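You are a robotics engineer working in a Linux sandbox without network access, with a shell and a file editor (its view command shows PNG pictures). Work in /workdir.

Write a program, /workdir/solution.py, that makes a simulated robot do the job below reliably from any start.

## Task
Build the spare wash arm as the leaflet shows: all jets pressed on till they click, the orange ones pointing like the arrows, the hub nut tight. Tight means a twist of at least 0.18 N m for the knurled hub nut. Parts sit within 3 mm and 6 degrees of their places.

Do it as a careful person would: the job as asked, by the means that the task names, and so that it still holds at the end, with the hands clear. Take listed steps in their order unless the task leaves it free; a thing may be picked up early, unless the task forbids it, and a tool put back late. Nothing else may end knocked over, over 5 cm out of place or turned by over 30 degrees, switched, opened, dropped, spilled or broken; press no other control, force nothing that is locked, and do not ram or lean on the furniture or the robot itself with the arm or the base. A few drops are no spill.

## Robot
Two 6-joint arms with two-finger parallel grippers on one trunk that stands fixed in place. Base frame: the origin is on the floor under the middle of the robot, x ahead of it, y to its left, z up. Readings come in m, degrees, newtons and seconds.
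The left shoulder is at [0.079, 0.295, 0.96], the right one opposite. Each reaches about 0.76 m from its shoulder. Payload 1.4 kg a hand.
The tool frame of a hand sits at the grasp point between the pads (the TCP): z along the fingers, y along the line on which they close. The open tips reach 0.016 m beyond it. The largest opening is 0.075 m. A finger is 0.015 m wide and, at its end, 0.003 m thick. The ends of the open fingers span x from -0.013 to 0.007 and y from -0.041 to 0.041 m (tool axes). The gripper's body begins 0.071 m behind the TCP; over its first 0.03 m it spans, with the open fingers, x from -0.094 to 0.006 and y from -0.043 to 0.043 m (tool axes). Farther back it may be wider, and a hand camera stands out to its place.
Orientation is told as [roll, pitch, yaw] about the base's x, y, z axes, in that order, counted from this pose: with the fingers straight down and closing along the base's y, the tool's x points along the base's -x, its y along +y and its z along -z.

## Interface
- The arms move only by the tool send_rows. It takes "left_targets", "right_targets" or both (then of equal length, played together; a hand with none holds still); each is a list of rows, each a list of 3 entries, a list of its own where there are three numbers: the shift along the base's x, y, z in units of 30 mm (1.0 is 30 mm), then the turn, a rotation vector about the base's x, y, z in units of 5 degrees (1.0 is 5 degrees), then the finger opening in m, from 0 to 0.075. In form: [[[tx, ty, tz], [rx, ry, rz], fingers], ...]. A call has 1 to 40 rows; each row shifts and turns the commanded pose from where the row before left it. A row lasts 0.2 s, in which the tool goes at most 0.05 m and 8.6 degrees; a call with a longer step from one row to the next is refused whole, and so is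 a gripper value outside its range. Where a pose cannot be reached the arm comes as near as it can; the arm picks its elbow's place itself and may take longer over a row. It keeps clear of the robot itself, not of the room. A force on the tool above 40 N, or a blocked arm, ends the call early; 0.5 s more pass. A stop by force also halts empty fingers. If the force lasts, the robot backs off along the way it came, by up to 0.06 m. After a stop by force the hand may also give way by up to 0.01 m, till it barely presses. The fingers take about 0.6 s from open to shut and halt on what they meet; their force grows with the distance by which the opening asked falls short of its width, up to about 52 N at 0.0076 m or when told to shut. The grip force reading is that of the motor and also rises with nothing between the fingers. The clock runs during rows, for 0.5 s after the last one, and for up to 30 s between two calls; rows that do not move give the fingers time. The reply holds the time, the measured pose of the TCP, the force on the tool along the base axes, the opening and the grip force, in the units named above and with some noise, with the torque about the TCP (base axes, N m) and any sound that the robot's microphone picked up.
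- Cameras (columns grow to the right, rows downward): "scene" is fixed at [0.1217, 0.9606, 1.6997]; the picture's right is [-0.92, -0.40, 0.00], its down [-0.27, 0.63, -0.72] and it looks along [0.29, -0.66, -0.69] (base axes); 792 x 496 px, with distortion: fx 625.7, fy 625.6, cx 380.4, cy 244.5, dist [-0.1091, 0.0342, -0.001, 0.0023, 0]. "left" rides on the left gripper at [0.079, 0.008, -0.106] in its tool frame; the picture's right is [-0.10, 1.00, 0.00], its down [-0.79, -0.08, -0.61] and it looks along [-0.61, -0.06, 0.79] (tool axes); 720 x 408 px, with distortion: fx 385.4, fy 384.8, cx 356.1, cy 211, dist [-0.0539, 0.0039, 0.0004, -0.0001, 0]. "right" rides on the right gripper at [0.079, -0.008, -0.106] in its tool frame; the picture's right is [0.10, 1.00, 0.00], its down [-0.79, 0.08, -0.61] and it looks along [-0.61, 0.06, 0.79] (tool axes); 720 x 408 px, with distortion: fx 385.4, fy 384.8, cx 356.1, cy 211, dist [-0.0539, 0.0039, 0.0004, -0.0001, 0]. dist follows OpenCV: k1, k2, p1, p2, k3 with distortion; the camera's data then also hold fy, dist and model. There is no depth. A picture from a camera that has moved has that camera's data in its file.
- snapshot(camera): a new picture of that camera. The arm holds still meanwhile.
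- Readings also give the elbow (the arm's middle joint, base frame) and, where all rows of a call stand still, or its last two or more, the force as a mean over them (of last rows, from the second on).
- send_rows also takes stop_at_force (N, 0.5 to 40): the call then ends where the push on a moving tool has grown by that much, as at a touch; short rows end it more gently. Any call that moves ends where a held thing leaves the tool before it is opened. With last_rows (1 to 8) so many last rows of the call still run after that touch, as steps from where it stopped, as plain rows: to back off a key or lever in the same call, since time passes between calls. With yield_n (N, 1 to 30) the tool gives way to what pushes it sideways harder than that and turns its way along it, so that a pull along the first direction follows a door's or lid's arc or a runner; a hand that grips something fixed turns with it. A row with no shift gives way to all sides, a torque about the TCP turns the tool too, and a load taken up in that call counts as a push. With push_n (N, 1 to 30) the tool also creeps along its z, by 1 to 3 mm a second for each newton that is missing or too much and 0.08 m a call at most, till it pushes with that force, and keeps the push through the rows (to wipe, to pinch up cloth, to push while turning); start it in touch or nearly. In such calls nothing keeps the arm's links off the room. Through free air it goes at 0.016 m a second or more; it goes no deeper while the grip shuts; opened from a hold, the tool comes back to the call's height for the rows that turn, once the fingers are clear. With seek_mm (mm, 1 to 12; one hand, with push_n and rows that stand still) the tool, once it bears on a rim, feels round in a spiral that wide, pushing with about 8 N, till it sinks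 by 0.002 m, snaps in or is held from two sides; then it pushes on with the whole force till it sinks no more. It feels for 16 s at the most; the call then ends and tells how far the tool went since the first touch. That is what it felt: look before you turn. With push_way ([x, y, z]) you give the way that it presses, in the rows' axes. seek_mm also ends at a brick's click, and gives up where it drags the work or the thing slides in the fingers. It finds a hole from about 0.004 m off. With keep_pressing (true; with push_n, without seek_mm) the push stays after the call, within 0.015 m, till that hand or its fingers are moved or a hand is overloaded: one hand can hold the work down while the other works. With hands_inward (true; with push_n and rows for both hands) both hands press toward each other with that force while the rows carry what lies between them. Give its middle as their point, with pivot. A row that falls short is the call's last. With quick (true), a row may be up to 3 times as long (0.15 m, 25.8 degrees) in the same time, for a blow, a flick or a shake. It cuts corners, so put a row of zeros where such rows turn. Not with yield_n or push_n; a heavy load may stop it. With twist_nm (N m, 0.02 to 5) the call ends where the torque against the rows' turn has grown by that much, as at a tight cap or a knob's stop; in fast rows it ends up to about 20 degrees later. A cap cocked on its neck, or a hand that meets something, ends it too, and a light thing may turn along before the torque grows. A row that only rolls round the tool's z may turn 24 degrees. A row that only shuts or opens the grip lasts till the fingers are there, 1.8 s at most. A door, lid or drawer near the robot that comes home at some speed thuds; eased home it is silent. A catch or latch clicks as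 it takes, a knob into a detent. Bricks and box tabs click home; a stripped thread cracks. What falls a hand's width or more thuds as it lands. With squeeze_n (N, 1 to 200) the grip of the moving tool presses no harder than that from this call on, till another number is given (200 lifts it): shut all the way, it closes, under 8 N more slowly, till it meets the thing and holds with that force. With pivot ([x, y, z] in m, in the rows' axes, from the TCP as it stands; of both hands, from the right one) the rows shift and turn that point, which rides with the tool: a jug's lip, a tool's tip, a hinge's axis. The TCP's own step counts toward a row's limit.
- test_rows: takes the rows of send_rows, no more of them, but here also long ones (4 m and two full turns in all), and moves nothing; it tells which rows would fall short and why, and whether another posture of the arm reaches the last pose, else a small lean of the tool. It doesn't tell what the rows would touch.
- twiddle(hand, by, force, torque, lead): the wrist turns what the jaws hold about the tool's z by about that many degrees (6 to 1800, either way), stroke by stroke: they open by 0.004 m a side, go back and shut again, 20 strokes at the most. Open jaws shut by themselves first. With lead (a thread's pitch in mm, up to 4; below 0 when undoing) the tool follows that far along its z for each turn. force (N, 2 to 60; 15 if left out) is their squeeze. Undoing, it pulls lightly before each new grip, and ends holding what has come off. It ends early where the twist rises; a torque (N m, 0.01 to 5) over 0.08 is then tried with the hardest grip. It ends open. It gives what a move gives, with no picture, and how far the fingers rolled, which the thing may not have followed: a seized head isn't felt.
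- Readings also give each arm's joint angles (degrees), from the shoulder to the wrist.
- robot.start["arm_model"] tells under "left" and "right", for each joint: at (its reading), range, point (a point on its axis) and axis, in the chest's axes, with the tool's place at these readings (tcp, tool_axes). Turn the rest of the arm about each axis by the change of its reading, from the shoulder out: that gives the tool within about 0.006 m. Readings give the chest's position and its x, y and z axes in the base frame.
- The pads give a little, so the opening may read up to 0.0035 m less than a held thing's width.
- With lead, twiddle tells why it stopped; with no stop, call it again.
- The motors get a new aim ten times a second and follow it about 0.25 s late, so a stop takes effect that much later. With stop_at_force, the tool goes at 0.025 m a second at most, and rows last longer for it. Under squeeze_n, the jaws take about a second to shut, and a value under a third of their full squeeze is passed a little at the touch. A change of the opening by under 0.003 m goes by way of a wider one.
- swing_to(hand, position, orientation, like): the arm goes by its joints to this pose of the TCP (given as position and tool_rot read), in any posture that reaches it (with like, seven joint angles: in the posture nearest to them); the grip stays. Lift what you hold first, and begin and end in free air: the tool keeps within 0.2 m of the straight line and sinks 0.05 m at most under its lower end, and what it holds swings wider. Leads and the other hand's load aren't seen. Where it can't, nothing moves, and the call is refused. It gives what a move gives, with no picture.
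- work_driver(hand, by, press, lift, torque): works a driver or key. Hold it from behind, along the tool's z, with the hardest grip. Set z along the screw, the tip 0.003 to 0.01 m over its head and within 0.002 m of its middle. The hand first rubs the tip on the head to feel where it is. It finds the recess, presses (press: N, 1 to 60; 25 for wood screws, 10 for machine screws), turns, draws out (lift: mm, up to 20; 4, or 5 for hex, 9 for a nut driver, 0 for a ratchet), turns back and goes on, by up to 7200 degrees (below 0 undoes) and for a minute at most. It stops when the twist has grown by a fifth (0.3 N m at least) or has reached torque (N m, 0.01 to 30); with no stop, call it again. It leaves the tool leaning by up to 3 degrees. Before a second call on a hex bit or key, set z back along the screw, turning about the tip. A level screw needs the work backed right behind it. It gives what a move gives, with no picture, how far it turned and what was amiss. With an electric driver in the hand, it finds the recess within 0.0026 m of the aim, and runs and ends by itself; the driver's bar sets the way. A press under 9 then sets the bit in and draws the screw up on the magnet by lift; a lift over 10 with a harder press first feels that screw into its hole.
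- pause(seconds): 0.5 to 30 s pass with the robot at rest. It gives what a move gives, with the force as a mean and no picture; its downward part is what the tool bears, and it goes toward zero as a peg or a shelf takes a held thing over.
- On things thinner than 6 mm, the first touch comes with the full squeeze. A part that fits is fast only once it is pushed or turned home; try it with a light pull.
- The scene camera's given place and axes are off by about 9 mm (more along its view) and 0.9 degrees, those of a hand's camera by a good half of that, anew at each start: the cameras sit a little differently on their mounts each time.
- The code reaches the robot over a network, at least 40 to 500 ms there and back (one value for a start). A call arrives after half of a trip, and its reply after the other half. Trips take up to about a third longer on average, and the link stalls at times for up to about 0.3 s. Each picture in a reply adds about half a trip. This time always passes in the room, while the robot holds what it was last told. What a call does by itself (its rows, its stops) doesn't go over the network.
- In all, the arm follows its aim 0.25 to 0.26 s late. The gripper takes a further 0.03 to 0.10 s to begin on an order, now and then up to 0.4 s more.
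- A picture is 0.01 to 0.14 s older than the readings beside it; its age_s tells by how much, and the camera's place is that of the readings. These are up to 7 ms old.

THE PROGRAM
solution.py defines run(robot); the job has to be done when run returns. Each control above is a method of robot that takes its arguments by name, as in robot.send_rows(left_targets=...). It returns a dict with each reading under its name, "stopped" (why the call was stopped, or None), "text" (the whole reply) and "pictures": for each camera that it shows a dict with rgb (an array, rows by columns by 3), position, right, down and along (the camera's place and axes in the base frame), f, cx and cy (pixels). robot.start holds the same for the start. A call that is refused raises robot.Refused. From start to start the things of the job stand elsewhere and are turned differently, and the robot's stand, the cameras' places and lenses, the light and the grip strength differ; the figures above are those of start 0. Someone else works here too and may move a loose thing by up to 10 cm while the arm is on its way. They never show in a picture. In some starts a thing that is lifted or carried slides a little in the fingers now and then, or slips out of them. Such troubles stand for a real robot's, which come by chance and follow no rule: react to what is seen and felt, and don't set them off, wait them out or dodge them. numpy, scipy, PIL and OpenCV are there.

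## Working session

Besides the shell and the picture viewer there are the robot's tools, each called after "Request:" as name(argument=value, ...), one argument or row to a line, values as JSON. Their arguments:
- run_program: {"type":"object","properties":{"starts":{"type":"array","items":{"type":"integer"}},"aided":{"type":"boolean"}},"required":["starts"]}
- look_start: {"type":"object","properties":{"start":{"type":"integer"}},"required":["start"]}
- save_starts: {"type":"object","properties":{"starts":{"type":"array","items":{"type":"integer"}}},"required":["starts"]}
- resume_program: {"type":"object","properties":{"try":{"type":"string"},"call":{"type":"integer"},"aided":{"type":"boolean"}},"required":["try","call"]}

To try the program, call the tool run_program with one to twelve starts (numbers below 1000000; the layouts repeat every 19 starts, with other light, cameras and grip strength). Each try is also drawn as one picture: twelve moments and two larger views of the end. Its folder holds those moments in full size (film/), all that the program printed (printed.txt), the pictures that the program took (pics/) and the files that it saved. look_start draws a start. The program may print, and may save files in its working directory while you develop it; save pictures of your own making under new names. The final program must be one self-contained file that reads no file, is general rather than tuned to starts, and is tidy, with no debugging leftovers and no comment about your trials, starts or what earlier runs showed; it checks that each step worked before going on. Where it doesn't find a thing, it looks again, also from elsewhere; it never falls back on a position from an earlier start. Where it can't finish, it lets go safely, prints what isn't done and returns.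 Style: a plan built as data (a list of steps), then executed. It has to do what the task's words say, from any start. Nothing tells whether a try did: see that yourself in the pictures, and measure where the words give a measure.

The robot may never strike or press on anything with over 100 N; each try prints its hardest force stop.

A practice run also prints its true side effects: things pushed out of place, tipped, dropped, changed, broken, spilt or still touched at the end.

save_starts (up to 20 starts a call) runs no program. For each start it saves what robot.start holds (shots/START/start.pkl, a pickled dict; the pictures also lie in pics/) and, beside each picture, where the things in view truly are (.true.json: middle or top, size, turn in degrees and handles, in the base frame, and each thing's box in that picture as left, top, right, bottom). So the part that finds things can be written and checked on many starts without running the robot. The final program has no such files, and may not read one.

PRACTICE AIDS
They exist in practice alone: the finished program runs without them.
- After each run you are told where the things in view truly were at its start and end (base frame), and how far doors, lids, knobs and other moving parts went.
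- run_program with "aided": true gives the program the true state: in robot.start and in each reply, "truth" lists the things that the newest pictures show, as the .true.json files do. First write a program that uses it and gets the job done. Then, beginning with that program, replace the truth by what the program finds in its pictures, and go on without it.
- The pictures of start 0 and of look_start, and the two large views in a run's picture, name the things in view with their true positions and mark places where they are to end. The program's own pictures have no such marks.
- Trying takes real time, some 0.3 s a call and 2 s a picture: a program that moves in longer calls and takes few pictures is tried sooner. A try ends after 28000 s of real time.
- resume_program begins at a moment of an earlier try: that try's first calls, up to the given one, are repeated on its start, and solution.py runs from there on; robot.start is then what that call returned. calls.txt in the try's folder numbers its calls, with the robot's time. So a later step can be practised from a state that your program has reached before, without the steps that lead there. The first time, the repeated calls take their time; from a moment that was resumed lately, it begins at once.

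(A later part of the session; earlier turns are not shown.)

View /tmp/a.png

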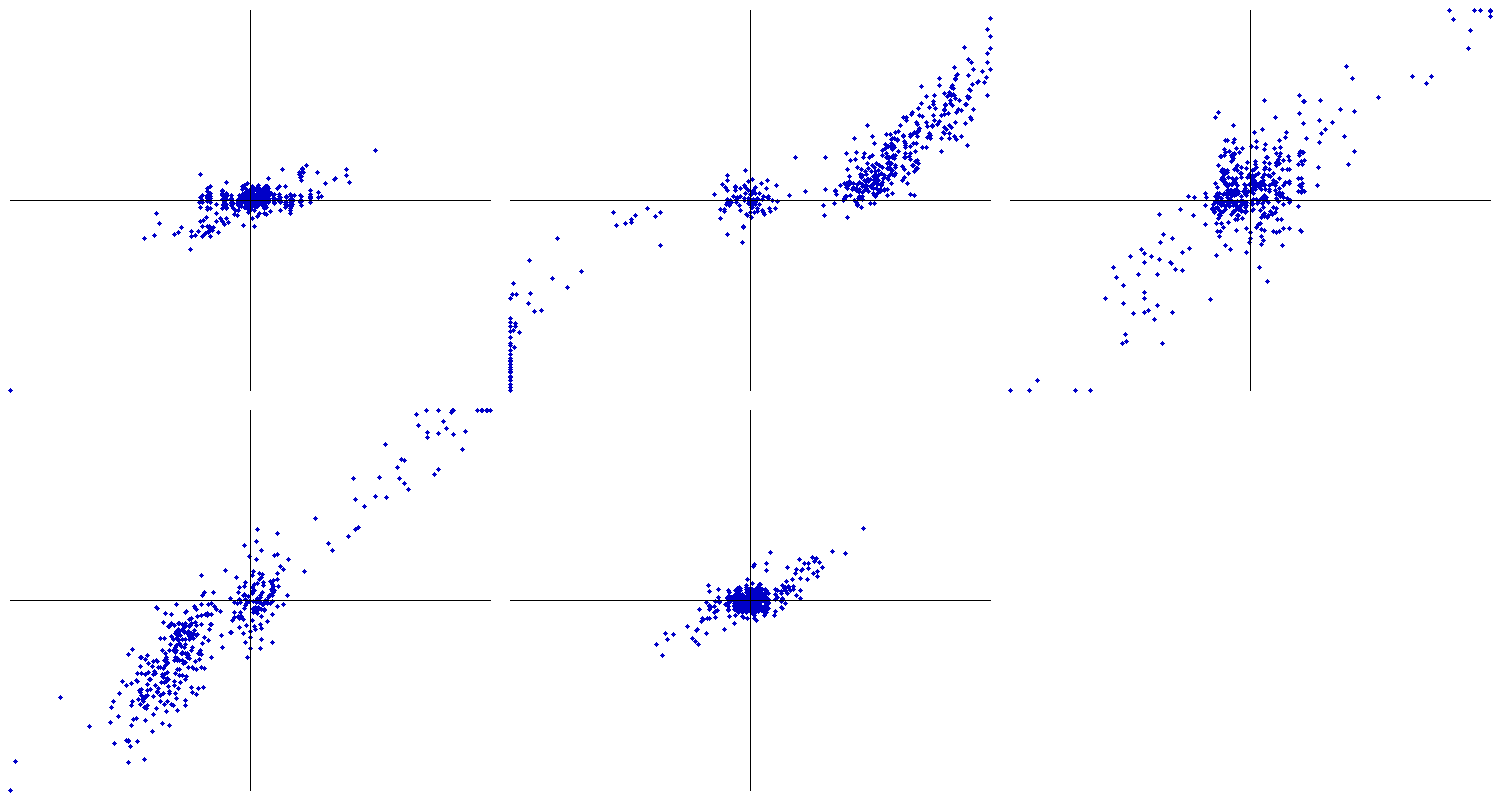

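```bash
cd /workdir/dev; wc -l p*_*.py; cat options.py; cat harness.py; cat p1_base.py
```

```text
    88 p1_base.py
   270 p2_edges.py
   162 p3_shapes.py
    42 p3_shapes0.py
    79 p4_arm.py
    94 p5_belief.py
   170 p6_hand.py
   137 p6a_parts.py
   210 p7_bench.py
   127 p8_ways.py
   211 p8a_choices.py
   553 p9_skills.py
    55 p9a_main.py
  2198 total
dict(turn=0.2938)
exec(open('/workdir/dev/load.py').read())
import traceback
_run=run;LOG=open('log.txt','w');G={}
def log(*a,**k): print(*a,file=LOG,flush=True,**k)
class Spy:
    def __init__(s,robot): s.robot=robot;s.start=robot.start;s.Refused=robot.Refused;s.T=[];s.n=0;s.pics=0;s.t=0
    def __getattr__(s,name):
        f=getattr(s.robot,name)
        def g(**k):
            r=f(**k);s.n+=1;s.t=r.get('time_s',s.t)
            if name=='snapshot': s.T=r.get('truth') or [];s.pics+=1
            ex=[l for l in r['text'].split('\n') if l and not l.startswith(('left_','right_','chest','time_s','truth')) and 'joints allow' not in l]
            if ex and name!='snapshot': log('      >',s.n,' | '.join(ex)[:300])
            return r
        return g
MM=np.r_[[1e3]*3,[57.3]*3]
def overlay(tag):
    b,h,p=G['bench'],G.get('hand'),G.get('pic')
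    if p is None: return
    c=p.clear.copy();p.clear[:]=1;im=draw(p,b.model('wash'),inv(p.camera)@b.wash,2);draw(p,board_edges,inv(p.camera)@b.board,2,im)
    for q in b.parts(): draw(p,partial(part_edges,q.kind),inv(p.camera)@q.place,2,im,(255,255,0))
    if G.get('load'): draw(p,partial(part_edges,G['load'].kind),inv(h.mount)@G['load'].place,2,im,(0,255,0))
    p.clear=c;cv2.imwrite(f'o{G["spy"].n:04d}_{tag}.jpg',im)
def wrapf(owner,name,before=None,after=None):
    f=owner[name] if isinstance(owner,dict) else getattr(owner,name)
    def g(*a,**k):
        before and before(*a,**k);r=f(*a,**k);after and after(r,*a,**k);return r
    owner.__setitem__(name,g) if isinstance(owner,dict) else setattr(owner,name,g)
_g=globals()
def pp(part): return f'{part.kind.name} {part.stance} {part.score:.2f} {part.place[:3,3]*1e3} h{np.degrees(heading_of(part.place)):.0f}'
def ax(a): return f'y{np.degrees(tool_yaw(a)):.0f} t{np.degrees(np.arcsin(-a[2,0])):.0f}'
def tr(kind,near=None):
    T=G['spy'].T;W=[t for t in T if 'wash arm' in t['name']];out=[]
    for t in T:
        if W and kind.name.split()[-1] in t['name'] and kind.name.split()[0] in t['name']:
            c=apply(inv(flat_pose(*W[0]['centre'][:2],0.748,np.radians(W[0]['yaw']))),t['centre'])
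            if abs(c[1])<0.02 and abs(c[0])<0.2: out.append(f"[{c[0]*1e3:.1f} {c[1]*1e3:.1f} {c[2]*1e3:.0f}] y{t['yaw']-W[0]['yaw']:.0f} T{t['tilt']}")
    return out
ST=open('states.pkl','wb')
def keep(**k): pickle.dump(k,ST);ST.flush()
def after_look(r,b,h):
    G.update(pic=r,hand=h,load=h.load);s=G['spy'];keep(what='look',n=s.n,k=s.pics,side=h.side,state=G['before'],truth=s.T,caller=[f.name for f in traceback.extract_stack() if f.name not in('g','<lambda>','after_look')][-3:])
    f=G.get('fitting')
    if f and h.load and f.hand is h and np.linalg.norm(f.offset()[:2])<0.02: log('      look',s.n,f.offset()*MM,'true',[t for t in tr(f.kind) if abs(float(t[1:].split()[0])-f.seat[0,3]*1e3)<15])
wrapf(Bench,'look',lambda b,h:G.update(before=dump(b)),after_look)
wrapf(Fitting,'__init__',after=lambda r,f,*a:G.update(fitting=f))
def after_send(r,h,*a,**k):
    f=G.get('fitting')
    if f and h.load and f.hand is h and np.linalg.norm(f.offset()[:2])<0.02: log('        ',G['spy'].n,[x.name for x in traceback.extract_stack() if x.name in('trim','line','lean_on','relax','go')],f.offset()*MM,'F',np.array(h.reply[h.side+'_ft_force']))
wrapf(Hand,'send',after=after_send)
wrapf(Bench,'fit',after=lambda r,b,h,p,n:r.support<0.75 and r.count>25 and log('      fit',G['spy'].n,n,round(r.support,2),r.count,round(r.strain,1)))
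wrapf(Bench,'inspect',after=lambda r,b,p,k,s,*a:log('    inspect',G['spy'].n,k.name,None if r is None else r*MM,round(s[2,3]*1e3,1),tr(k)))
wrapf(_g,'pick',lambda b,m,p:log('  pick',G['spy'].n,m.hand.side,pp(p),f'cost {m.cost:.1f}',ax(m.tool),'->',ax(m.end_axes),m.spot is not None and m.spot*1e3),lambda r,b,m,p:log('    width',m.hand.width))
wrapf(_g,'settle',after=lambda r,*a,**k:r>0.0016 and log('    settle',round(r*1e3,1)))
wrapf(_g,'slide_wash',lambda b,s:log('  slide',G['spy'].n,b.wash[:3,3]*1e3,'->',s[:3,3]*1e3),lambda r,b,s:log('    now',gap(s,b.wash)*MM))
wrapf(_g,'look_at',lambda b,h,p,*a:log('    look_at',h.side,p*1e3))
wrapf(_g,'tell_ends',after=lambda r,b,p:log('    ends',G['spy'].n,pp(p),'->',pp(r)))
wrapf(Fitting,'line_up',after=lambda r,f,**k:log('    lined',G['spy'].n,f.offset()*MM,'inhand',gap(f.hand.load.grasped,f.hand.load.place)*MM))
wrapf(Fitting,'press',after=lambda r,f,*a:log('    pressed',r,(f.hand.tool@f.hand.load.place-f.bench.wash@f.seat)[:3,3]*1e3,ax(f.hand.tool),round(f.offset()[5]*57.3,1),'F',f.hand.push))
wrapf(_g,'wind_up',after=lambda r,*a:log('    wind',r))
_attempt=attempt
def attempt(robot,action,*a):
    try: action(*a)
    except (Trouble,robot.Refused) as e:
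        log('  TROUBLE',G['spy'].n,e);print(G['spy'].n,e);overlay('trouble');return False
    return True
wrapf(_g,'carry_out',lambda r,b,s:(G.update(bench=b,fitting=None),keep(what='step',n=G['spy'].n,name=s.name,state=dump(b)),log(f'{s.name} [{G["spy"].n} calls {G["spy"].t:.0f}s cpu {time.process_time():.0f}]')),lambda r,ro,b,s:'look' in s.name and log(*[pp(p) for p in b.parts()],sep='\n'))
def run(robot):
    G['spy']=spy=Spy(robot);t0=time.time();first=None;opt=eval(open('/workdir/dev/options.py').read())
    if robot.start['time_s']>1:
        R=records(glob.glob(f"/workdir/runs/{opt['resume'][0]}_*")[0]);r=[r for r in R if r['what']=='step' and r['n']==opt['resume'][1]][-1]
        spy.start=R[0]['start'];spy.n=r['n'];first=r['name']
    keep(what='start',start=spy.start,resumed=bool(first));bench=Bench(spy);plan=make_plan(bench)
    if first: restore(bench,r['state']);plan=plan[[s.name for s in plan].index(first):]
    if opt.get('turn') and abs(spy.start['left_position'][0]-opt['turn'])<1e-4: plan.insert(9,Step('turn test',turn_test,(0.175,)))
    for step in plan[:opt.get('steps',99)]:
        if not carry_out(spy,bench,step): print('NOT DONE',step.name);break
    print('end',spy.n,'calls',spy.pics,'pics',round(time.time()-t0),'s real',round(time.process_time()),'cpu; votes',round(bench.arrow_votes))
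from collections import namedtuple
from copy import deepcopy
from functools import lru_cache, partial

import cv2
import numpy as np

UP = np.array([0.0, 0.0, 1.0])
DICE = np.random.default_rng(0)


# ---------------------------------------------------------------- poses (4 x 4, metres, radians)

def rot(vector):
    return cv2.Rodrigues(np.asarray(vector, float))[0]


def rot_vector(matrix):
    axis = np.array([matrix[2, 1] - matrix[1, 2], matrix[0, 2] - matrix[2, 0], matrix[1, 0] - matrix[0, 1]]) / 2
    sine, cosine = np.linalg.norm(axis), (np.trace(matrix) - 1) / 2
    if sine < 1e-9:
        return axis if cosine > 0 else cv2.Rodrigues(np.ascontiguousarray(matrix))[0].ravel()
    return axis / sine * np.arctan2(sine, cosine)


def pose(position=(0, 0, 0), matrix=None):
    result = np.eye(4)
    result[:3, 3] = position
    if matrix is not None:
        result[:3, :3] = matrix
    return result


def flat_pose(x, y, z, yaw):
    return pose((x, y, z), rot((0, 0, yaw)))


def inv(frame):
    return pose(-frame[:3, :3].T @ frame[:3, 3], frame[:3, :3].T)


def apply(frame, points):
    return np.asarray(points, float) @ frame[:3, :3].T + frame[:3, 3]


def nudge(step):
    """The pose for six numbers: a shift and a rotation vector."""
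    return pose(step[:3], rot(step[3:]))


def gap(a, b):
    """The six numbers with a @ nudge(gap) == b."""
    between = inv(a) @ b
    return np.r_[between[:3, 3], rot_vector(between[:3, :3])]


def carry_spread(frame):
    """Maps a small step told in the outer axes of a frame to the same step in its own axes."""
    back = inv(frame)
    result = np.zeros((6, 6))
    result[:3, :3] = result[3:, 3:] = back[:3, :3]
    result[:3, 3:] = np.cross(back[:3, 3], back[:3, :3].T).T
    return result


def shifted(frame, shift):
    return pose(frame[:3, 3] + shift, frame[:3, :3])


def yaw_of(frame):
    return np.arctan2(frame[1, 0], frame[0, 0])


def lean_of(frame):
    return np.arccos(np.clip(frame[2, 2], -1, 1))


def wrap(angle):
    return (angle + np.pi) % (2 * np.pi) - np.pi


def unit(vectors):
    return vectors / np.maximum(np.linalg.norm(vectors, axis=-1, keepdims=True), 1e-12)


def spread(shift, turn_degrees):
    """A covariance from standard deviations in metres and degrees (one number, or three, each)."""
    return np.diag(np.r_[np.ones(3) * shift, np.ones(3) * np.radians(turn_degrees)] ** 2)
```

```bash
cd /workdir/dev; cat p2_edges.py p3_shapes.py
```

```text
# ---------------------------------------------------------------- fitting outlines to pictures

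# Mixes of red, green and blue, and of their logarithms, that are higher on a thing than on whatever lies around it.
TONES = {
    "blue": (-0.5, -0.5, 1.0, 0, 0, 0), "orange": (1.0, -0.7, -0.7, 0, 0, 0), "red": (1.0, -1.2, 0.0, 0, 0, 0),
    "yellow": (0.4, 0.6, -1.3, 0, 0, 0), "white": (-0.2, 0.1, 1.0, 0, 0, 0), "black": (0, -0.07, 0, 0, -50, 50),
    "grey": (0.0, -0.6, 1.2, 0, 0, 0), "green": (-1.0, 0.7, 0.0, 0, 0, 0), "dark": (-0.33, -0.34, -0.33, 0, 0, 0),
}
TONE_NAMES = list(TONES)
TONE_MIX = np.array(list(TONES.values()), np.float32)
# How much a contrast of any kind counts too, for things that may be lighter or darker than their surroundings.
ANY_CONTRAST = np.array([{"black": 0.7, "blue": 0.4, "orange": 0.4, "white": 0.3, "dark": 0, "yellow": 0}.get(name, 0.2) for name in TONES], np.float32)


def channels(colours):
    return np.concatenate([colours, np.log(np.maximum(colours, 0) + 12)], axis=-1)


def edge(points, outward, tangents, tone, weight=1.0):
    """Outline samples as rows: point, a direction out of the thing, tangent, tone, weight."""
    rows = np.empty((len(points), 11))
    rows[:, :3], rows[:, 3:6], rows[:, 6:9] = points, outward, tangents
    rows[:, 9], rows[:, 10] = TONE_NAMES.index(tone), weight
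    return rows


def moved_edges(rows, frame):
    rows = rows.copy()
    rows[:, :3] = apply(frame, rows[:, :3])
    rows[:, 3:6] = rows[:, 3:6] @ frame[:3, :3].T
    rows[:, 6:9] = rows[:, 6:9] @ frame[:3, :3].T
    return rows


def circle(radius, count, x=0.0):
    angles = (np.arange(count) + 0.5) * 2 * np.pi / count
    normals = np.c_[np.cos(angles), np.sin(angles), np.zeros(count)]
    return normals * radius + (x, 0, 0), normals


def polygon(corners, step, margin=0.0):
    """Points and outward normals along the sides of a counter-clockwise polygon."""
    corners = np.c_[corners, np.zeros(len(corners))]
    points, normals = [], []
    for a, b in zip(corners, np.roll(corners, -1, axis=0)):
        length = np.linalg.norm(b - a)
        count = max(1, int(round((length - 2 * margin) / step)))
        along = margin + (np.arange(count) + 0.5) / count * (length - 2 * margin)
        points.append(a + np.outer(along / length, b - a))
        normals.append(np.tile(np.cross((b - a) / length, UP), (count, 1)))
    return np.vstack(points), np.vstack(normals)


def flat_edges(shape, height, tone, weight=1.0):
    points, normals = shape
    return edge(points + UP * height, normals, np.cross(UP, normals), tone, weight)


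def prism_edges(shape, low, high, bevel, eye, tone, foot_weight=1.0):
    """The silhouette of an upright prism with rounded rims, without its upright sides."""
    points, normals = shape
    sight = eye - points - UP * (low + high) / 2
    facing, above = np.sum(sight * normals, axis=1), sight[:, 2]
    outward = unit(normals * np.abs(above)[:, None] - np.outer(facing * np.sign(above), UP))
    rim = np.where(outward[:, 2] > 0, high - bevel, low + bevel)
    weight = np.where(outward[:, 2] > 0, 1.0, foot_weight)
    return edge(points + bevel * (outward - normals) + np.outer(rim, UP), outward, np.cross(UP, normals), tone, weight)


def flank_edges(radius, low, high, eye, tone, x=0.0, weight=1.0):
    """The two straight sides of an upright cylinder."""
    sight = eye[:2] - (x, 0)
    distance = np.linalg.norm(sight)
    if distance < 1.5 * radius:
        return np.empty((0, 11))
    heights = np.linspace(low, high, max(2, int((high - low) / 0.002)))
    rows = []
    for side in (-1, 1):
        angle = np.arctan2(sight[1], sight[0]) + side * np.arccos(radius / distance)
        normal = np.array([np.cos(angle), np.sin(angle), 0])
        rows.append(edge(normal * radius + (x, 0, 0) + np.outer(heights, UP), normal, UP, tone, weight))
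    return np.vstack(rows)


def hidden(points, eye, x, radius, low, high):
    """Which points lie behind an upright cylinder, as seen from the eye."""
    ray = eye - points
    ray[:, 2] = np.where(np.abs(ray[:, 2]) < 1e-9, 1e-9, ray[:, 2])
    ends = np.sort(np.c_[low - points[:, 2], high - points[:, 2]] / ray[:, 2:], axis=1)
    first, last = np.maximum(ends[:, 0], 0), np.minimum(ends[:, 1], 1)
    start = points[:, :2] - (x, 0)
    nearest = np.clip(-np.sum(start * ray[:, :2], axis=1) / (np.sum(ray[:, :2] ** 2, axis=1) + 1e-12), first, last)
    return (last > first) & (np.linalg.norm(start + nearest[:, None] * ray[:, :2], axis=1) < radius)


class Picture:
    """A picture with its lens. Points are told in the camera's axes: right, down, along."""

    def __init__(self, data):
        self.rgb = np.asarray(data["rgb"], np.float32)
        self.size = np.array(self.rgb.shape[1::-1])
        self.focal = np.array([data["f"], data.get("fy", data["f"])], float)
        self.centre = np.array([data["cx"], data["cy"]], float)
        self.dist = np.array(data.get("dist", np.zeros(5)), float)
        axes = np.array([data["right"], data["down"], data["along"]], float).T
        self.told = pose(data["position"], rot(rot_vector(axes)))
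        self.camera = self.told
        self.clear = np.ones(self.rgb.shape[:2], np.uint8)
        self.smooth = cv2.GaussianBlur(self.rgb, (0, 0), 0.6)

    def project(self, points):
        x, y = (points[:, :2] / np.maximum(points[:, 2:], 1e-3)).T
        k1, k2, p1, p2 = self.dist[:4]
        r2 = np.minimum(x * x + y * y, 2.0)
        gain = 1 + k1 * r2 + k2 * r2 * r2
        bent = np.c_[x * gain + 2 * p1 * x * y + p2 * (r2 + 2 * x * x), y * gain + p1 * (r2 + 2 * y * y) + 2 * p2 * x * y]
        return np.clip(bent * self.focal + self.centre, -4000, 4000)

    def rays(self, pixels):
        lens = np.array([[self.focal[0], 0, self.centre[0]], [0, self.focal[1], self.centre[1]], [0, 0, 1]])
        flat = cv2.undistortPoints(np.asarray(pixels, float).reshape(-1, 1, 2), lens, self.dist).reshape(-1, 2)
        return np.c_[flat, np.ones(len(flat))]

    def shows(self, pixels, border=3):
        inside = np.all((pixels >= border) & (pixels <= self.size - 1 - border), axis=1)
        column, row = np.clip(np.rint(pixels), 0, self.size - 1).astype(int).T
        return inside & (self.clear[row, column] > 0)

    def cover(self, points, margin=3):
        """Leaves out what lies behind the hull of these points."""
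        hull = cv2.convexHull(np.rint(self.project(points)).astype(np.int32))
        cv2.fillConvexPoly(self.clear, hull, 0)
        cv2.polylines(self.clear, [hull], True, 0, 2 * margin + 1)

    def colours(self, pixels):
        pixels = np.asarray(pixels, np.float32)
        flat = pixels.reshape(len(pixels), -1, 2)
        found = cv2.remap(self.smooth, flat[..., 0], flat[..., 1], cv2.INTER_LINEAR, borderMode=cv2.BORDER_REPLICATE)
        return found.reshape(pixels.shape[:-1] + (3,))

    def outline(self, model, place, everything=False):
        """A model's samples at a place (in the camera's axes), with their pixels and outward normals."""
        rows = model(inv(place)[:3, 3])
        seen = moved_edges(rows, place)
        pixels = self.project(seen[:, :3])
        along = self.project(seen[:, :3] + 1e-4 * seen[:, 6:9]) - pixels
        normals = unit(along[:, ::-1] * (1, -1))
        normals *= np.sign(np.sum(normals * (self.project(seen[:, :3] + 1e-4 * seen[:, 3:6]) - pixels), axis=1))[:, None]
        keep = (seen[:, 2] > 0.03) & (everything | self.shows(pixels))
        return rows[keep], pixels[keep], normals[keep]

    def steps(self, rows, pixels, normals, reach):
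        """How steeply each sample's tone falls along its normal, every half pixel."""
        offsets = np.arange(-2 * reach - 2, 2 * reach + 3) / 2
        line = pixels[:, None] + offsets[None, :, None] * normals[:, None]
        beside = normals[:, None, ::-1] * (1, -1)
        colours = sum(self.colours(line + k * beside) for k in (-1, 0, 1)) / 3
        tones = rows[:, 9].astype(int)
        tone = np.einsum("nkc,nc->nk", channels(colours), TONE_MIX[tones])
        contrast = np.linalg.norm(colours[:, :-2] - colours[:, 2:], axis=-1)
        return offsets[1:-1], tone[:, :-2] - tone[:, 2:] + ANY_CONTRAST[tones, None] * contrast

    def find_edges(self, rows, pixels, normals, reach):
        """For each sample the offset of the likeliest edge near it, and that edge's steepness."""
        offsets, steep = self.steps(rows, pixels, normals, reach)
        middle = steep[:, 1:-1]
        peaks = (middle >= steep[:, :-2]) & (middle > steep[:, 2:]) & (middle > 2)
        liking = np.where(peaks, np.sqrt(np.abs(middle)) * np.exp(-0.7 * (offsets[1:-1] / reach) ** 2), 0)
        best, each = liking.argmax(axis=1) + 1, np.arange(len(rows))
        a, b, c = (steep[each, best + k] for k in (-1, 0, 1))
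        fine = np.clip(0.25 * (a - c) / np.minimum(a - 2 * b + c, -1e-6), -0.25, 0.25)
        return offsets[best] + fine, np.where(peaks.any(axis=1), b, 0)

    def pixel_slopes(self, rows, normals, place):
        """How far each sample moves along its normal for a small step of the model."""
        seen = apply(place, rows[:, :3])
        base = self.project(seen)
        slope = np.stack([np.sum((self.project(seen + 1e-5 * axis) - base) * normals, axis=1) / 1e-5
                          for axis in place[:3, :3].T], axis=1)
        return np.c_[slope, np.cross(rows[:, :3], slope)]


# A model's place in the camera's axes; how firmly the picture tells it and which way the picture still tugs at it;
# the share of its outline that was found, how much outline was in view, and how far it is from where it was expected.
Fit = namedtuple("Fit", "place information tug support count strain", defaults=(None, None, 0.0, 0, 0.0))


def fit_outline(picture, model, place, expected, covariance, reaches=(6, 4, 3, 2, 2)):
    """Draws a model onto the picture's edges, held to the expected place by its covariance."""
    stiffness = np.linalg.inv(covariance)
    for reach in reaches:
        rows, pixels, normals = picture.outline(model, place)
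        if len(rows) < 8:
            return Fit(place)
        offsets, steep = picture.find_edges(rows, pixels, normals, reach)
        slopes = picture.pixel_slopes(rows, normals, place)
        trust = rows[:, 10] * np.clip(steep / 12, 0, 1)
        pull, step = gap(expected, place), np.zeros(6)
        for scale in (0.8, 0.5, 0.35, 0.3):
            weights = trust / (1 + ((offsets - slopes @ step) / (scale * reach)) ** 2) ** 2
            information = slopes.T @ (slopes * weights[:, None])
            step = np.linalg.solve(information + stiffness, slopes.T @ (weights * offsets) - stiffness @ pull)
        place = place @ nudge(step)
    misses, pull = offsets - slopes @ step, gap(expected, place)
    support = np.average(np.clip(steep / 6, 0, 1) * np.exp(-misses ** 2 / 1.5), weights=rows[:, 10])
    return Fit(place, information, slopes.T @ (weights * misses), support, len(rows), np.sqrt(pull @ stiffness @ pull))


def slide_outline(picture, model, places, reach, shrink=2):
    """Slides each place's outline over the picture; gives the best match of each, best first."""
    outlines = [picture.outline(model, place, everything=True) for place in places]
    every = np.vstack([pixels for _, pixels, _ in outlines] + [np.empty((0, 2))])
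    low = np.clip(every.min(axis=0, initial=4000) - reach - 4, 0, picture.size).astype(int)
    size = (np.clip(every.max(axis=0, initial=-4000) + reach + 4, 0, picture.size).astype(int) - low) // shrink
    if size.min() < 4:
        return []
    window = np.s_[low[1]:low[1] + shrink * size[1], low[0]:low[0] + shrink * size[0]]
    small = channels(cv2.resize(picture.smooth[window], tuple(size), interpolation=cv2.INTER_AREA))
    clear = picture.clear[window][::shrink, ::shrink]
    span, found = int(np.ceil(reach / shrink)), []

    @lru_cache(maxsize=None)
    def gradient(tone):
        across, down = (-cv2.Sobel(small @ TONE_MIX[tone], cv2.CV_32F, *order) / 8 for order in ((1, 0), (0, 1)))
        length = np.hypot(across, down) + 1e-6
        return across / length, down / length, clear * length ** 2 / (length ** 2 + 30)

    @lru_cache(maxsize=None)
    def response(tone, sector):
        across, down, strength = gradient(tone)
        agree = np.clip(across * np.cos(sector * np.pi / 8) + down * np.sin(sector * np.pi / 8), 0, 1) ** 6 * strength
        return np.pad(cv2.GaussianBlur(agree.astype(np.float32), (0, 0), 0.8), 2 * span + 1)

    for place, (rows, pixels, normals) in zip(places, outlines):
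        cells = np.rint((pixels - low + 0.5) / shrink - 0.5).astype(int) + span + 1
        keep = np.flatnonzero(np.all((cells >= 0) & (cells <= size + 2 * span), axis=1))
        if len(keep) < 8:
            continue
        stride = len(keep) // 260 + 1
        sectors = np.rint(np.arctan2(normals[:, 1], normals[:, 0]) * 8 / np.pi).astype(int) % 16
        total = np.zeros((2 * span + 1,) * 2, np.float32)
        for i in keep[::stride]:
            column, row = cells[i]
            total += rows[i, 10] * response(int(rows[i, 9]), int(sectors[i]))[row:row + 2 * span + 1, column:column + 2 * span + 1]
        _, score, _, best = cv2.minMaxLoc(total)
        middle = np.median(np.clip(pixels[keep], 0, picture.size), axis=0)
        was, now = unit(picture.rays([middle, middle + (np.array(best) - span) * shrink]))
        found.append((score * stride / rows[:, 10].sum() ** 0.5, pose(matrix=rot(np.cross(was, now))) @ place, place))
    return [item[1:] for item in sorted(found, key=lambda item: -item[0])]


def seek_outline(picture, model, expected, covariance):
    """The best fit of a model that may lie well off its expected place."""
    rows, pixels, normals = picture.outline(model, expected, everything=True)
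    if len(rows) < 8:
        return Fit(expected)
    slopes = picture.pixel_slopes(rows, normals, expected)
    doubt = np.sqrt(np.percentile(np.sum(slopes @ covariance * slopes, axis=1), 70))
    starts = [expected]
    if doubt > 2.5:
        steps = DICE.multivariate_normal(np.zeros(6), covariance, int(min(3 * doubt - 7, 150)))
        guesses = [expected] + [expected @ nudge(step) for step in steps]
        slid = slide_outline(picture, model, guesses, min(3 * doubt, 90), 2 if doubt < 15 else 3)
        starts += [place for place, _ in slid[:1 + int(min(doubt / 6, 4))]]
    fits = [fit_outline(picture, model, start, expected, covariance) for start in starts]
    if doubt > 4 and max(fit.support for fit in fits) < 0.9:
        fits += [fit_outline(picture, model, fit.place, expected, covariance, (14, 10, 7, 5, 3, 2, 2)) for fit in fits]
    return max(fits, key=lambda fit: fit.support ** 2 * fit.count / (1 + (fit.strain / 4) ** 4))


# ---------------------------------------------------------------- the things and their outlines

# Each kind of loose part: outer radius, height, radius of its bore, rounding of its rims, tone.
Kind = namedtuple("Kind", "name radius height bore bevel tone")
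ROUND_JET = Kind("round jet", 0.0094, 0.016, 0.0, 0.0011, "blue")
DRIVE_JET = Kind("drive jet", 0.0095, 0.016, 0.0, 0.0012, "orange")
SLIP_RING = Kind("slip ring", 0.020, 0.008, 0.0125, 0.0005, "white")
COLLAR = Kind("bearing collar", 0.026, 0.012, 0.0125, 0.0005, "black")
SEAL = Kind("hub seal", 0.0185, 0.008, 0.0125, 0.0015, "red")
NUT = Kind("hub nut", 0.0206, 0.016, 0.0125, 0.0005, "yellow")
STOCK = {NUT: 1, COLLAR: 1, SEAL: 1, SLIP_RING: 1, ROUND_JET: 4, DRIVE_JET: 2}
JET_DOT, JET_DOT_TOP, JET_SOCKET = 0.002, 0.0168, 0.0055
NOZZLE_LOW, NOZZLE_HIGH = np.array([0.006, -0.0045, 0.008]), np.array([0.0198, 0.0045, 0.0151])

# The wash arm's own axes: x along it, z up, the origin under its hub.
DECK, PEG_TOP, HUB_TOP = 0.016, 0.024, 0.060
PEG_RADIUS, HUB_RADIUS = 0.005, 0.012
INNER_PEGS, OUTER_PEGS, ARROW_X = (-0.118, -0.065, 0.065, 0.118), (-0.175, 0.175), 0.149
WASH_CORNERS = np.array([(0.2, -0.015), (0.2, 0.015), (0, 0.033), (-0.2, 0.015), (-0.2, -0.015), (0, -0.033)])
ARROW = np.array([(3.0, -11.2), (3.0, 1.7), (7.5, 1.7), (0, 12.1), (-7.5, 1.7), (-3.0, 1.7), (-3.0, -11.2)]) / 1000

# The board's own axes: x along it, the origin in the middle of its top.
BOARD_HALF, BOARD_THICKNESS = np.array([0.28, 0.18]), 0.008
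BOARD_CORNERS = BOARD_HALF * [(1, -1), (1, 1), (-1, 1), (-1, -1)]
TABLE_HEIGHT = 0.75  # a common one; the pictures tell the true height

# A finger in the tool's axes, y counted outward from its pad: its outer front edge, its pad's rim, its back and its root.
FINGER_OUTER = np.array([(5.4, 3.1, 16), (6.6, 7.3, -12.8), (6.6, 18.6, -40), (7, 25, -58)]) / 1000
FINGER_PAD = np.array([(5.4, 0.4, 16), (-6, 0.4, 16), (-20, 0.4, 0), (-37, 0.4, -28), (-58, 0.4, -58)]) / 1000
FINGER_BACK = np.array([(-6, 3.1, 16), (-20, 5.5, 0), (-37, 13, -28), (-58, 25, -58)]) / 1000
FINGER_ROOT = np.array([(x, y, z) for x in (9, -60) for y in (-45, 27) for z in (-59, -75)]) / 1000
TIP, WIDEST = 0.016, 0.075

WASH_OUTLINE = polygon(WASH_CORNERS, 0.004, margin=0.008)
BOARD_OUTLINE = polygon(BOARD_CORNERS, 0.008, margin=0.004)
NOZZLE_OUTLINE = polygon([(NOZZLE_LOW[0], NOZZLE_LOW[1]), (NOZZLE_HIGH[0], NOZZLE_LOW[1]),
                          (NOZZLE_HIGH[0], NOZZLE_HIGH[1]), (NOZZLE_LOW[0], NOZZLE_HIGH[1])], 0.001, margin=0.0007)
SLOT = pose((0.02, 0, 0.0115), rot((0, np.pi / 2, 0)))
SLOT_EDGES = moved_edges(flat_edges(polygon(np.array([(1, -3), (1, 3), (-1, 3), (-1, -3)]) / 1000, 0.0005, 0.0003), 0, "dark"), SLOT)


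def ground(board, points, margin=0.0):
    """The height of the board or the table under some points."""
    on_board = np.all(np.abs(apply(inv(board), points)[..., :2]) < BOARD_HALF + margin, axis=-1)
    return board[2, 3] - np.where(on_board, 0, BOARD_THICKNESS)


def blade_width(along):
    """Half the wash arm's width at a place along it."""
    return 0.033 - 0.09 * np.abs(along)


def finger_points(points, side, opening):
    return points * (1, side, 1) + (0, side * opening / 2, 0)


def finger_edges(opening):
    rows = []
    for side in (-1, 1):
        outer, pad = finger_points(FINGER_OUTER, side, opening), finger_points(FINGER_PAD, side, opening)
        lines = [(a, b, (0, side, 0)) for a, b in zip(outer[:2], outer[1:3])]
        lines += [(a, b, (0, -side, 0)) for a, b in zip(pad[:3], pad[1:4])]
        for a, b, outward in lines:
            share = np.linspace(0, 1, int(np.linalg.norm(b - a) / 0.0018) + 2)[1:-1]
            rows.append(edge(a + np.outer(share, b - a), outward, unit(b - a), "dark"))
        rows.append(edge(pad[0] + np.outer((0.4, 0.5, 0.6), outer[0] - pad[0]), UP, (0, 1, 0), "dark", 3))
    return np.vstack(rows)


def finger_hulls(opening):
    """Groups of points whose hulls cover the fingers."""
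    tip = np.vstack([FINGER_OUTER[:2], FINGER_PAD[:3], FINGER_BACK[:2]])
    shank = np.vstack([FINGER_OUTER[1:], FINGER_PAD[2:], FINGER_BACK[1:]])
    return [finger_points(points, side, opening) for side in (-1, 1) for points in (tip, shank, FINGER_ROOT)]


def crosses_nozzle(points, eye):
    ray = eye - points
    ends = (np.array([NOZZLE_LOW - 0.0006, NOZZLE_HIGH + 0.0006])[:, None] - points) / np.where(np.abs(ray) < 1e-9, 1e-9, ray)
    return ends.min(axis=0).max(axis=1) < ends.max(axis=0).min(axis=1)


def nozzle_edges(eye):
    rows = [prism_edges(NOZZLE_OUTLINE, NOZZLE_LOW[2], NOZZLE_HIGH[2], 0.0007, eye, "orange")]
    for side in (-1, 1):
        corner = np.array([NOZZLE_HIGH[0], side * NOZZLE_HIGH[1], 0])
        if (eye[0] > corner[0]) != (side * eye[1] > NOZZLE_HIGH[1]):
            heights = np.linspace(NOZZLE_LOW[2] + 0.001, NOZZLE_HIGH[2] - 0.001, 5)
            rows.append(edge(corner - (0.0003, side * 0.0003, 0) + np.outer(heights, UP), (1, side, 0), UP, "orange"))
    rows = np.vstack(rows)
    behind = rows[:, :3] + 0.05 * unit(rows[:, :3] - eye)
    rows = rows[~hidden(behind, eye, 0, DRIVE_JET.radius + 0.0006, -0.0006, DRIVE_JET.height + 0.0006)]
    return np.vstack([rows, SLOT_EDGES]) if unit(eye - SLOT[:3, 3])[0] > 0.4 else rows


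def bore_edges(kind, eye):
    """The rims of a ring's bore, as far as they stand against what is seen through it."""
    points, normals = circle(kind.bore, 40)
    rows = prism_edges((points, -normals), 0, kind.height, kind.bevel / 2, eye, kind.tone)
    ray = eye - rows[:, :3]
    other_end = np.where(rows[:, 2] > kind.height / 2, 0, kind.height)
    crossing = rows[:, :2] + ray[:, :2] * ((other_end - rows[:, 2]) / np.where(ray[:, 2] == 0, 1e-9, ray[:, 2]))[:, None]
    rows[(rows[:, 2] > kind.height / 2) != (eye[2] > 0), 10] = 0.3
    return rows[np.linalg.norm(crossing, axis=1) < kind.bore - 0.0005]


def part_edges(kind, eye):
    """A part's outline in its own axes: z up, the origin in the middle of its foot, a nozzle along x."""
    shape = circle(kind.radius, 64 if kind.bore else 44)
    rows = np.vstack([prism_edges(shape, 0, kind.height, kind.bevel, eye, kind.tone),
                      flank_edges(kind.radius, 0.002, kind.height - 0.002, eye, kind.tone)])
    if kind.bore:
        return np.vstack([rows, bore_edges(kind, eye)])
    if kind is DRIVE_JET:
        rows = np.vstack([rows[~crosses_nozzle(rows[:, :3], eye)], nozzle_edges(eye)])
    rise = unit(eye - UP * kind.height / 2)[2]
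    if rise > 0.3 and kind is ROUND_JET:
        rows = np.vstack([rows, flat_edges(circle(JET_DOT, 12), JET_DOT_TOP, "dark")])
    if rise < -0.3:
        rows = np.vstack([rows, flat_edges(circle(JET_SOCKET, 16), 0, "dark")])
    return rows


def board_edges(eye):
    return prism_edges(BOARD_OUTLINE, -BOARD_THICKNESS, 0, 0.0005, eye, "green")


def arrow_heading(x, sense):
    """The way that the arrow near x points, as a yaw in the wash arm's axes."""
    return -np.sign(x) * sense * np.pi / 2


def part_hull(kind):
    return np.vstack([circle(kind.radius, 16)[0] + UP * z for z in (0, kind.height)] +
                     [NOZZLE_OUTLINE[0][::3] + UP * z for z in (NOZZLE_LOW[2], NOZZLE_HIGH[2]) if kind is DRIVE_JET])


def wash_hulls(mounted):
    """Groups of points whose hulls cover the wash arm and the parts on it."""
    blade = np.vstack([np.c_[WASH_CORNERS, np.full(6, z)] for z in (0, DECK)])
    hub = np.vstack([circle(HUB_RADIUS, 12)[0] + UP * z for z in (0, HUB_TOP)])
    return [blade, hub] + [apply(seat, part_hull(kind)) for kind, seat in mounted]


def wash_edges(eye, sense, mounted):
    """The wash arm's outline with the parts on it, given as (kind, pose in the wash arm's axes)."""
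    rows = [prism_edges(WASH_OUTLINE, 0, DECK, 0.003, eye, "grey", 0.3), flat_edges(circle(0.0078, 28), HUB_TOP, "dark")]
    rows += [flat_edges(circle(0.0017, 10, x), PEG_TOP, "dark") for x in INNER_PEGS + OUTER_PEGS]
    for x in (-ARROW_X, ARROW_X):
        arrow = flat_edges(polygon(ARROW, 0.002, margin=0.0008), DECK, "orange")
        rows.append(moved_edges(arrow, flat_pose(x, 0, 0, arrow_heading(x, sense) - np.pi / 2)))
    rows += [moved_edges(part_edges(kind, apply(inv(seat), eye)), seat) for kind, seat in mounted if not kind.bore]
    rows = np.vstack(rows)
    blockers = [(0, HUB_RADIUS, DECK, HUB_TOP)] + [(x, PEG_RADIUS, DECK, PEG_TOP) for x in INNER_PEGS + OUTER_PEGS]
    blockers += [(seat[0, 3], kind.radius, seat[2, 3], seat[2, 3] + kind.height) for kind, seat in mounted]
    lifted = rows[:, :3] + 0.001 * unit(eye - rows[:, :3])
    for x, radius, low, high in blockers:
        keep = ~hidden(lifted, eye, x, radius - 0.0004, low + 0.0004, high - 0.0004)
        rows, lifted = rows[keep], lifted[keep]
    return rows
```

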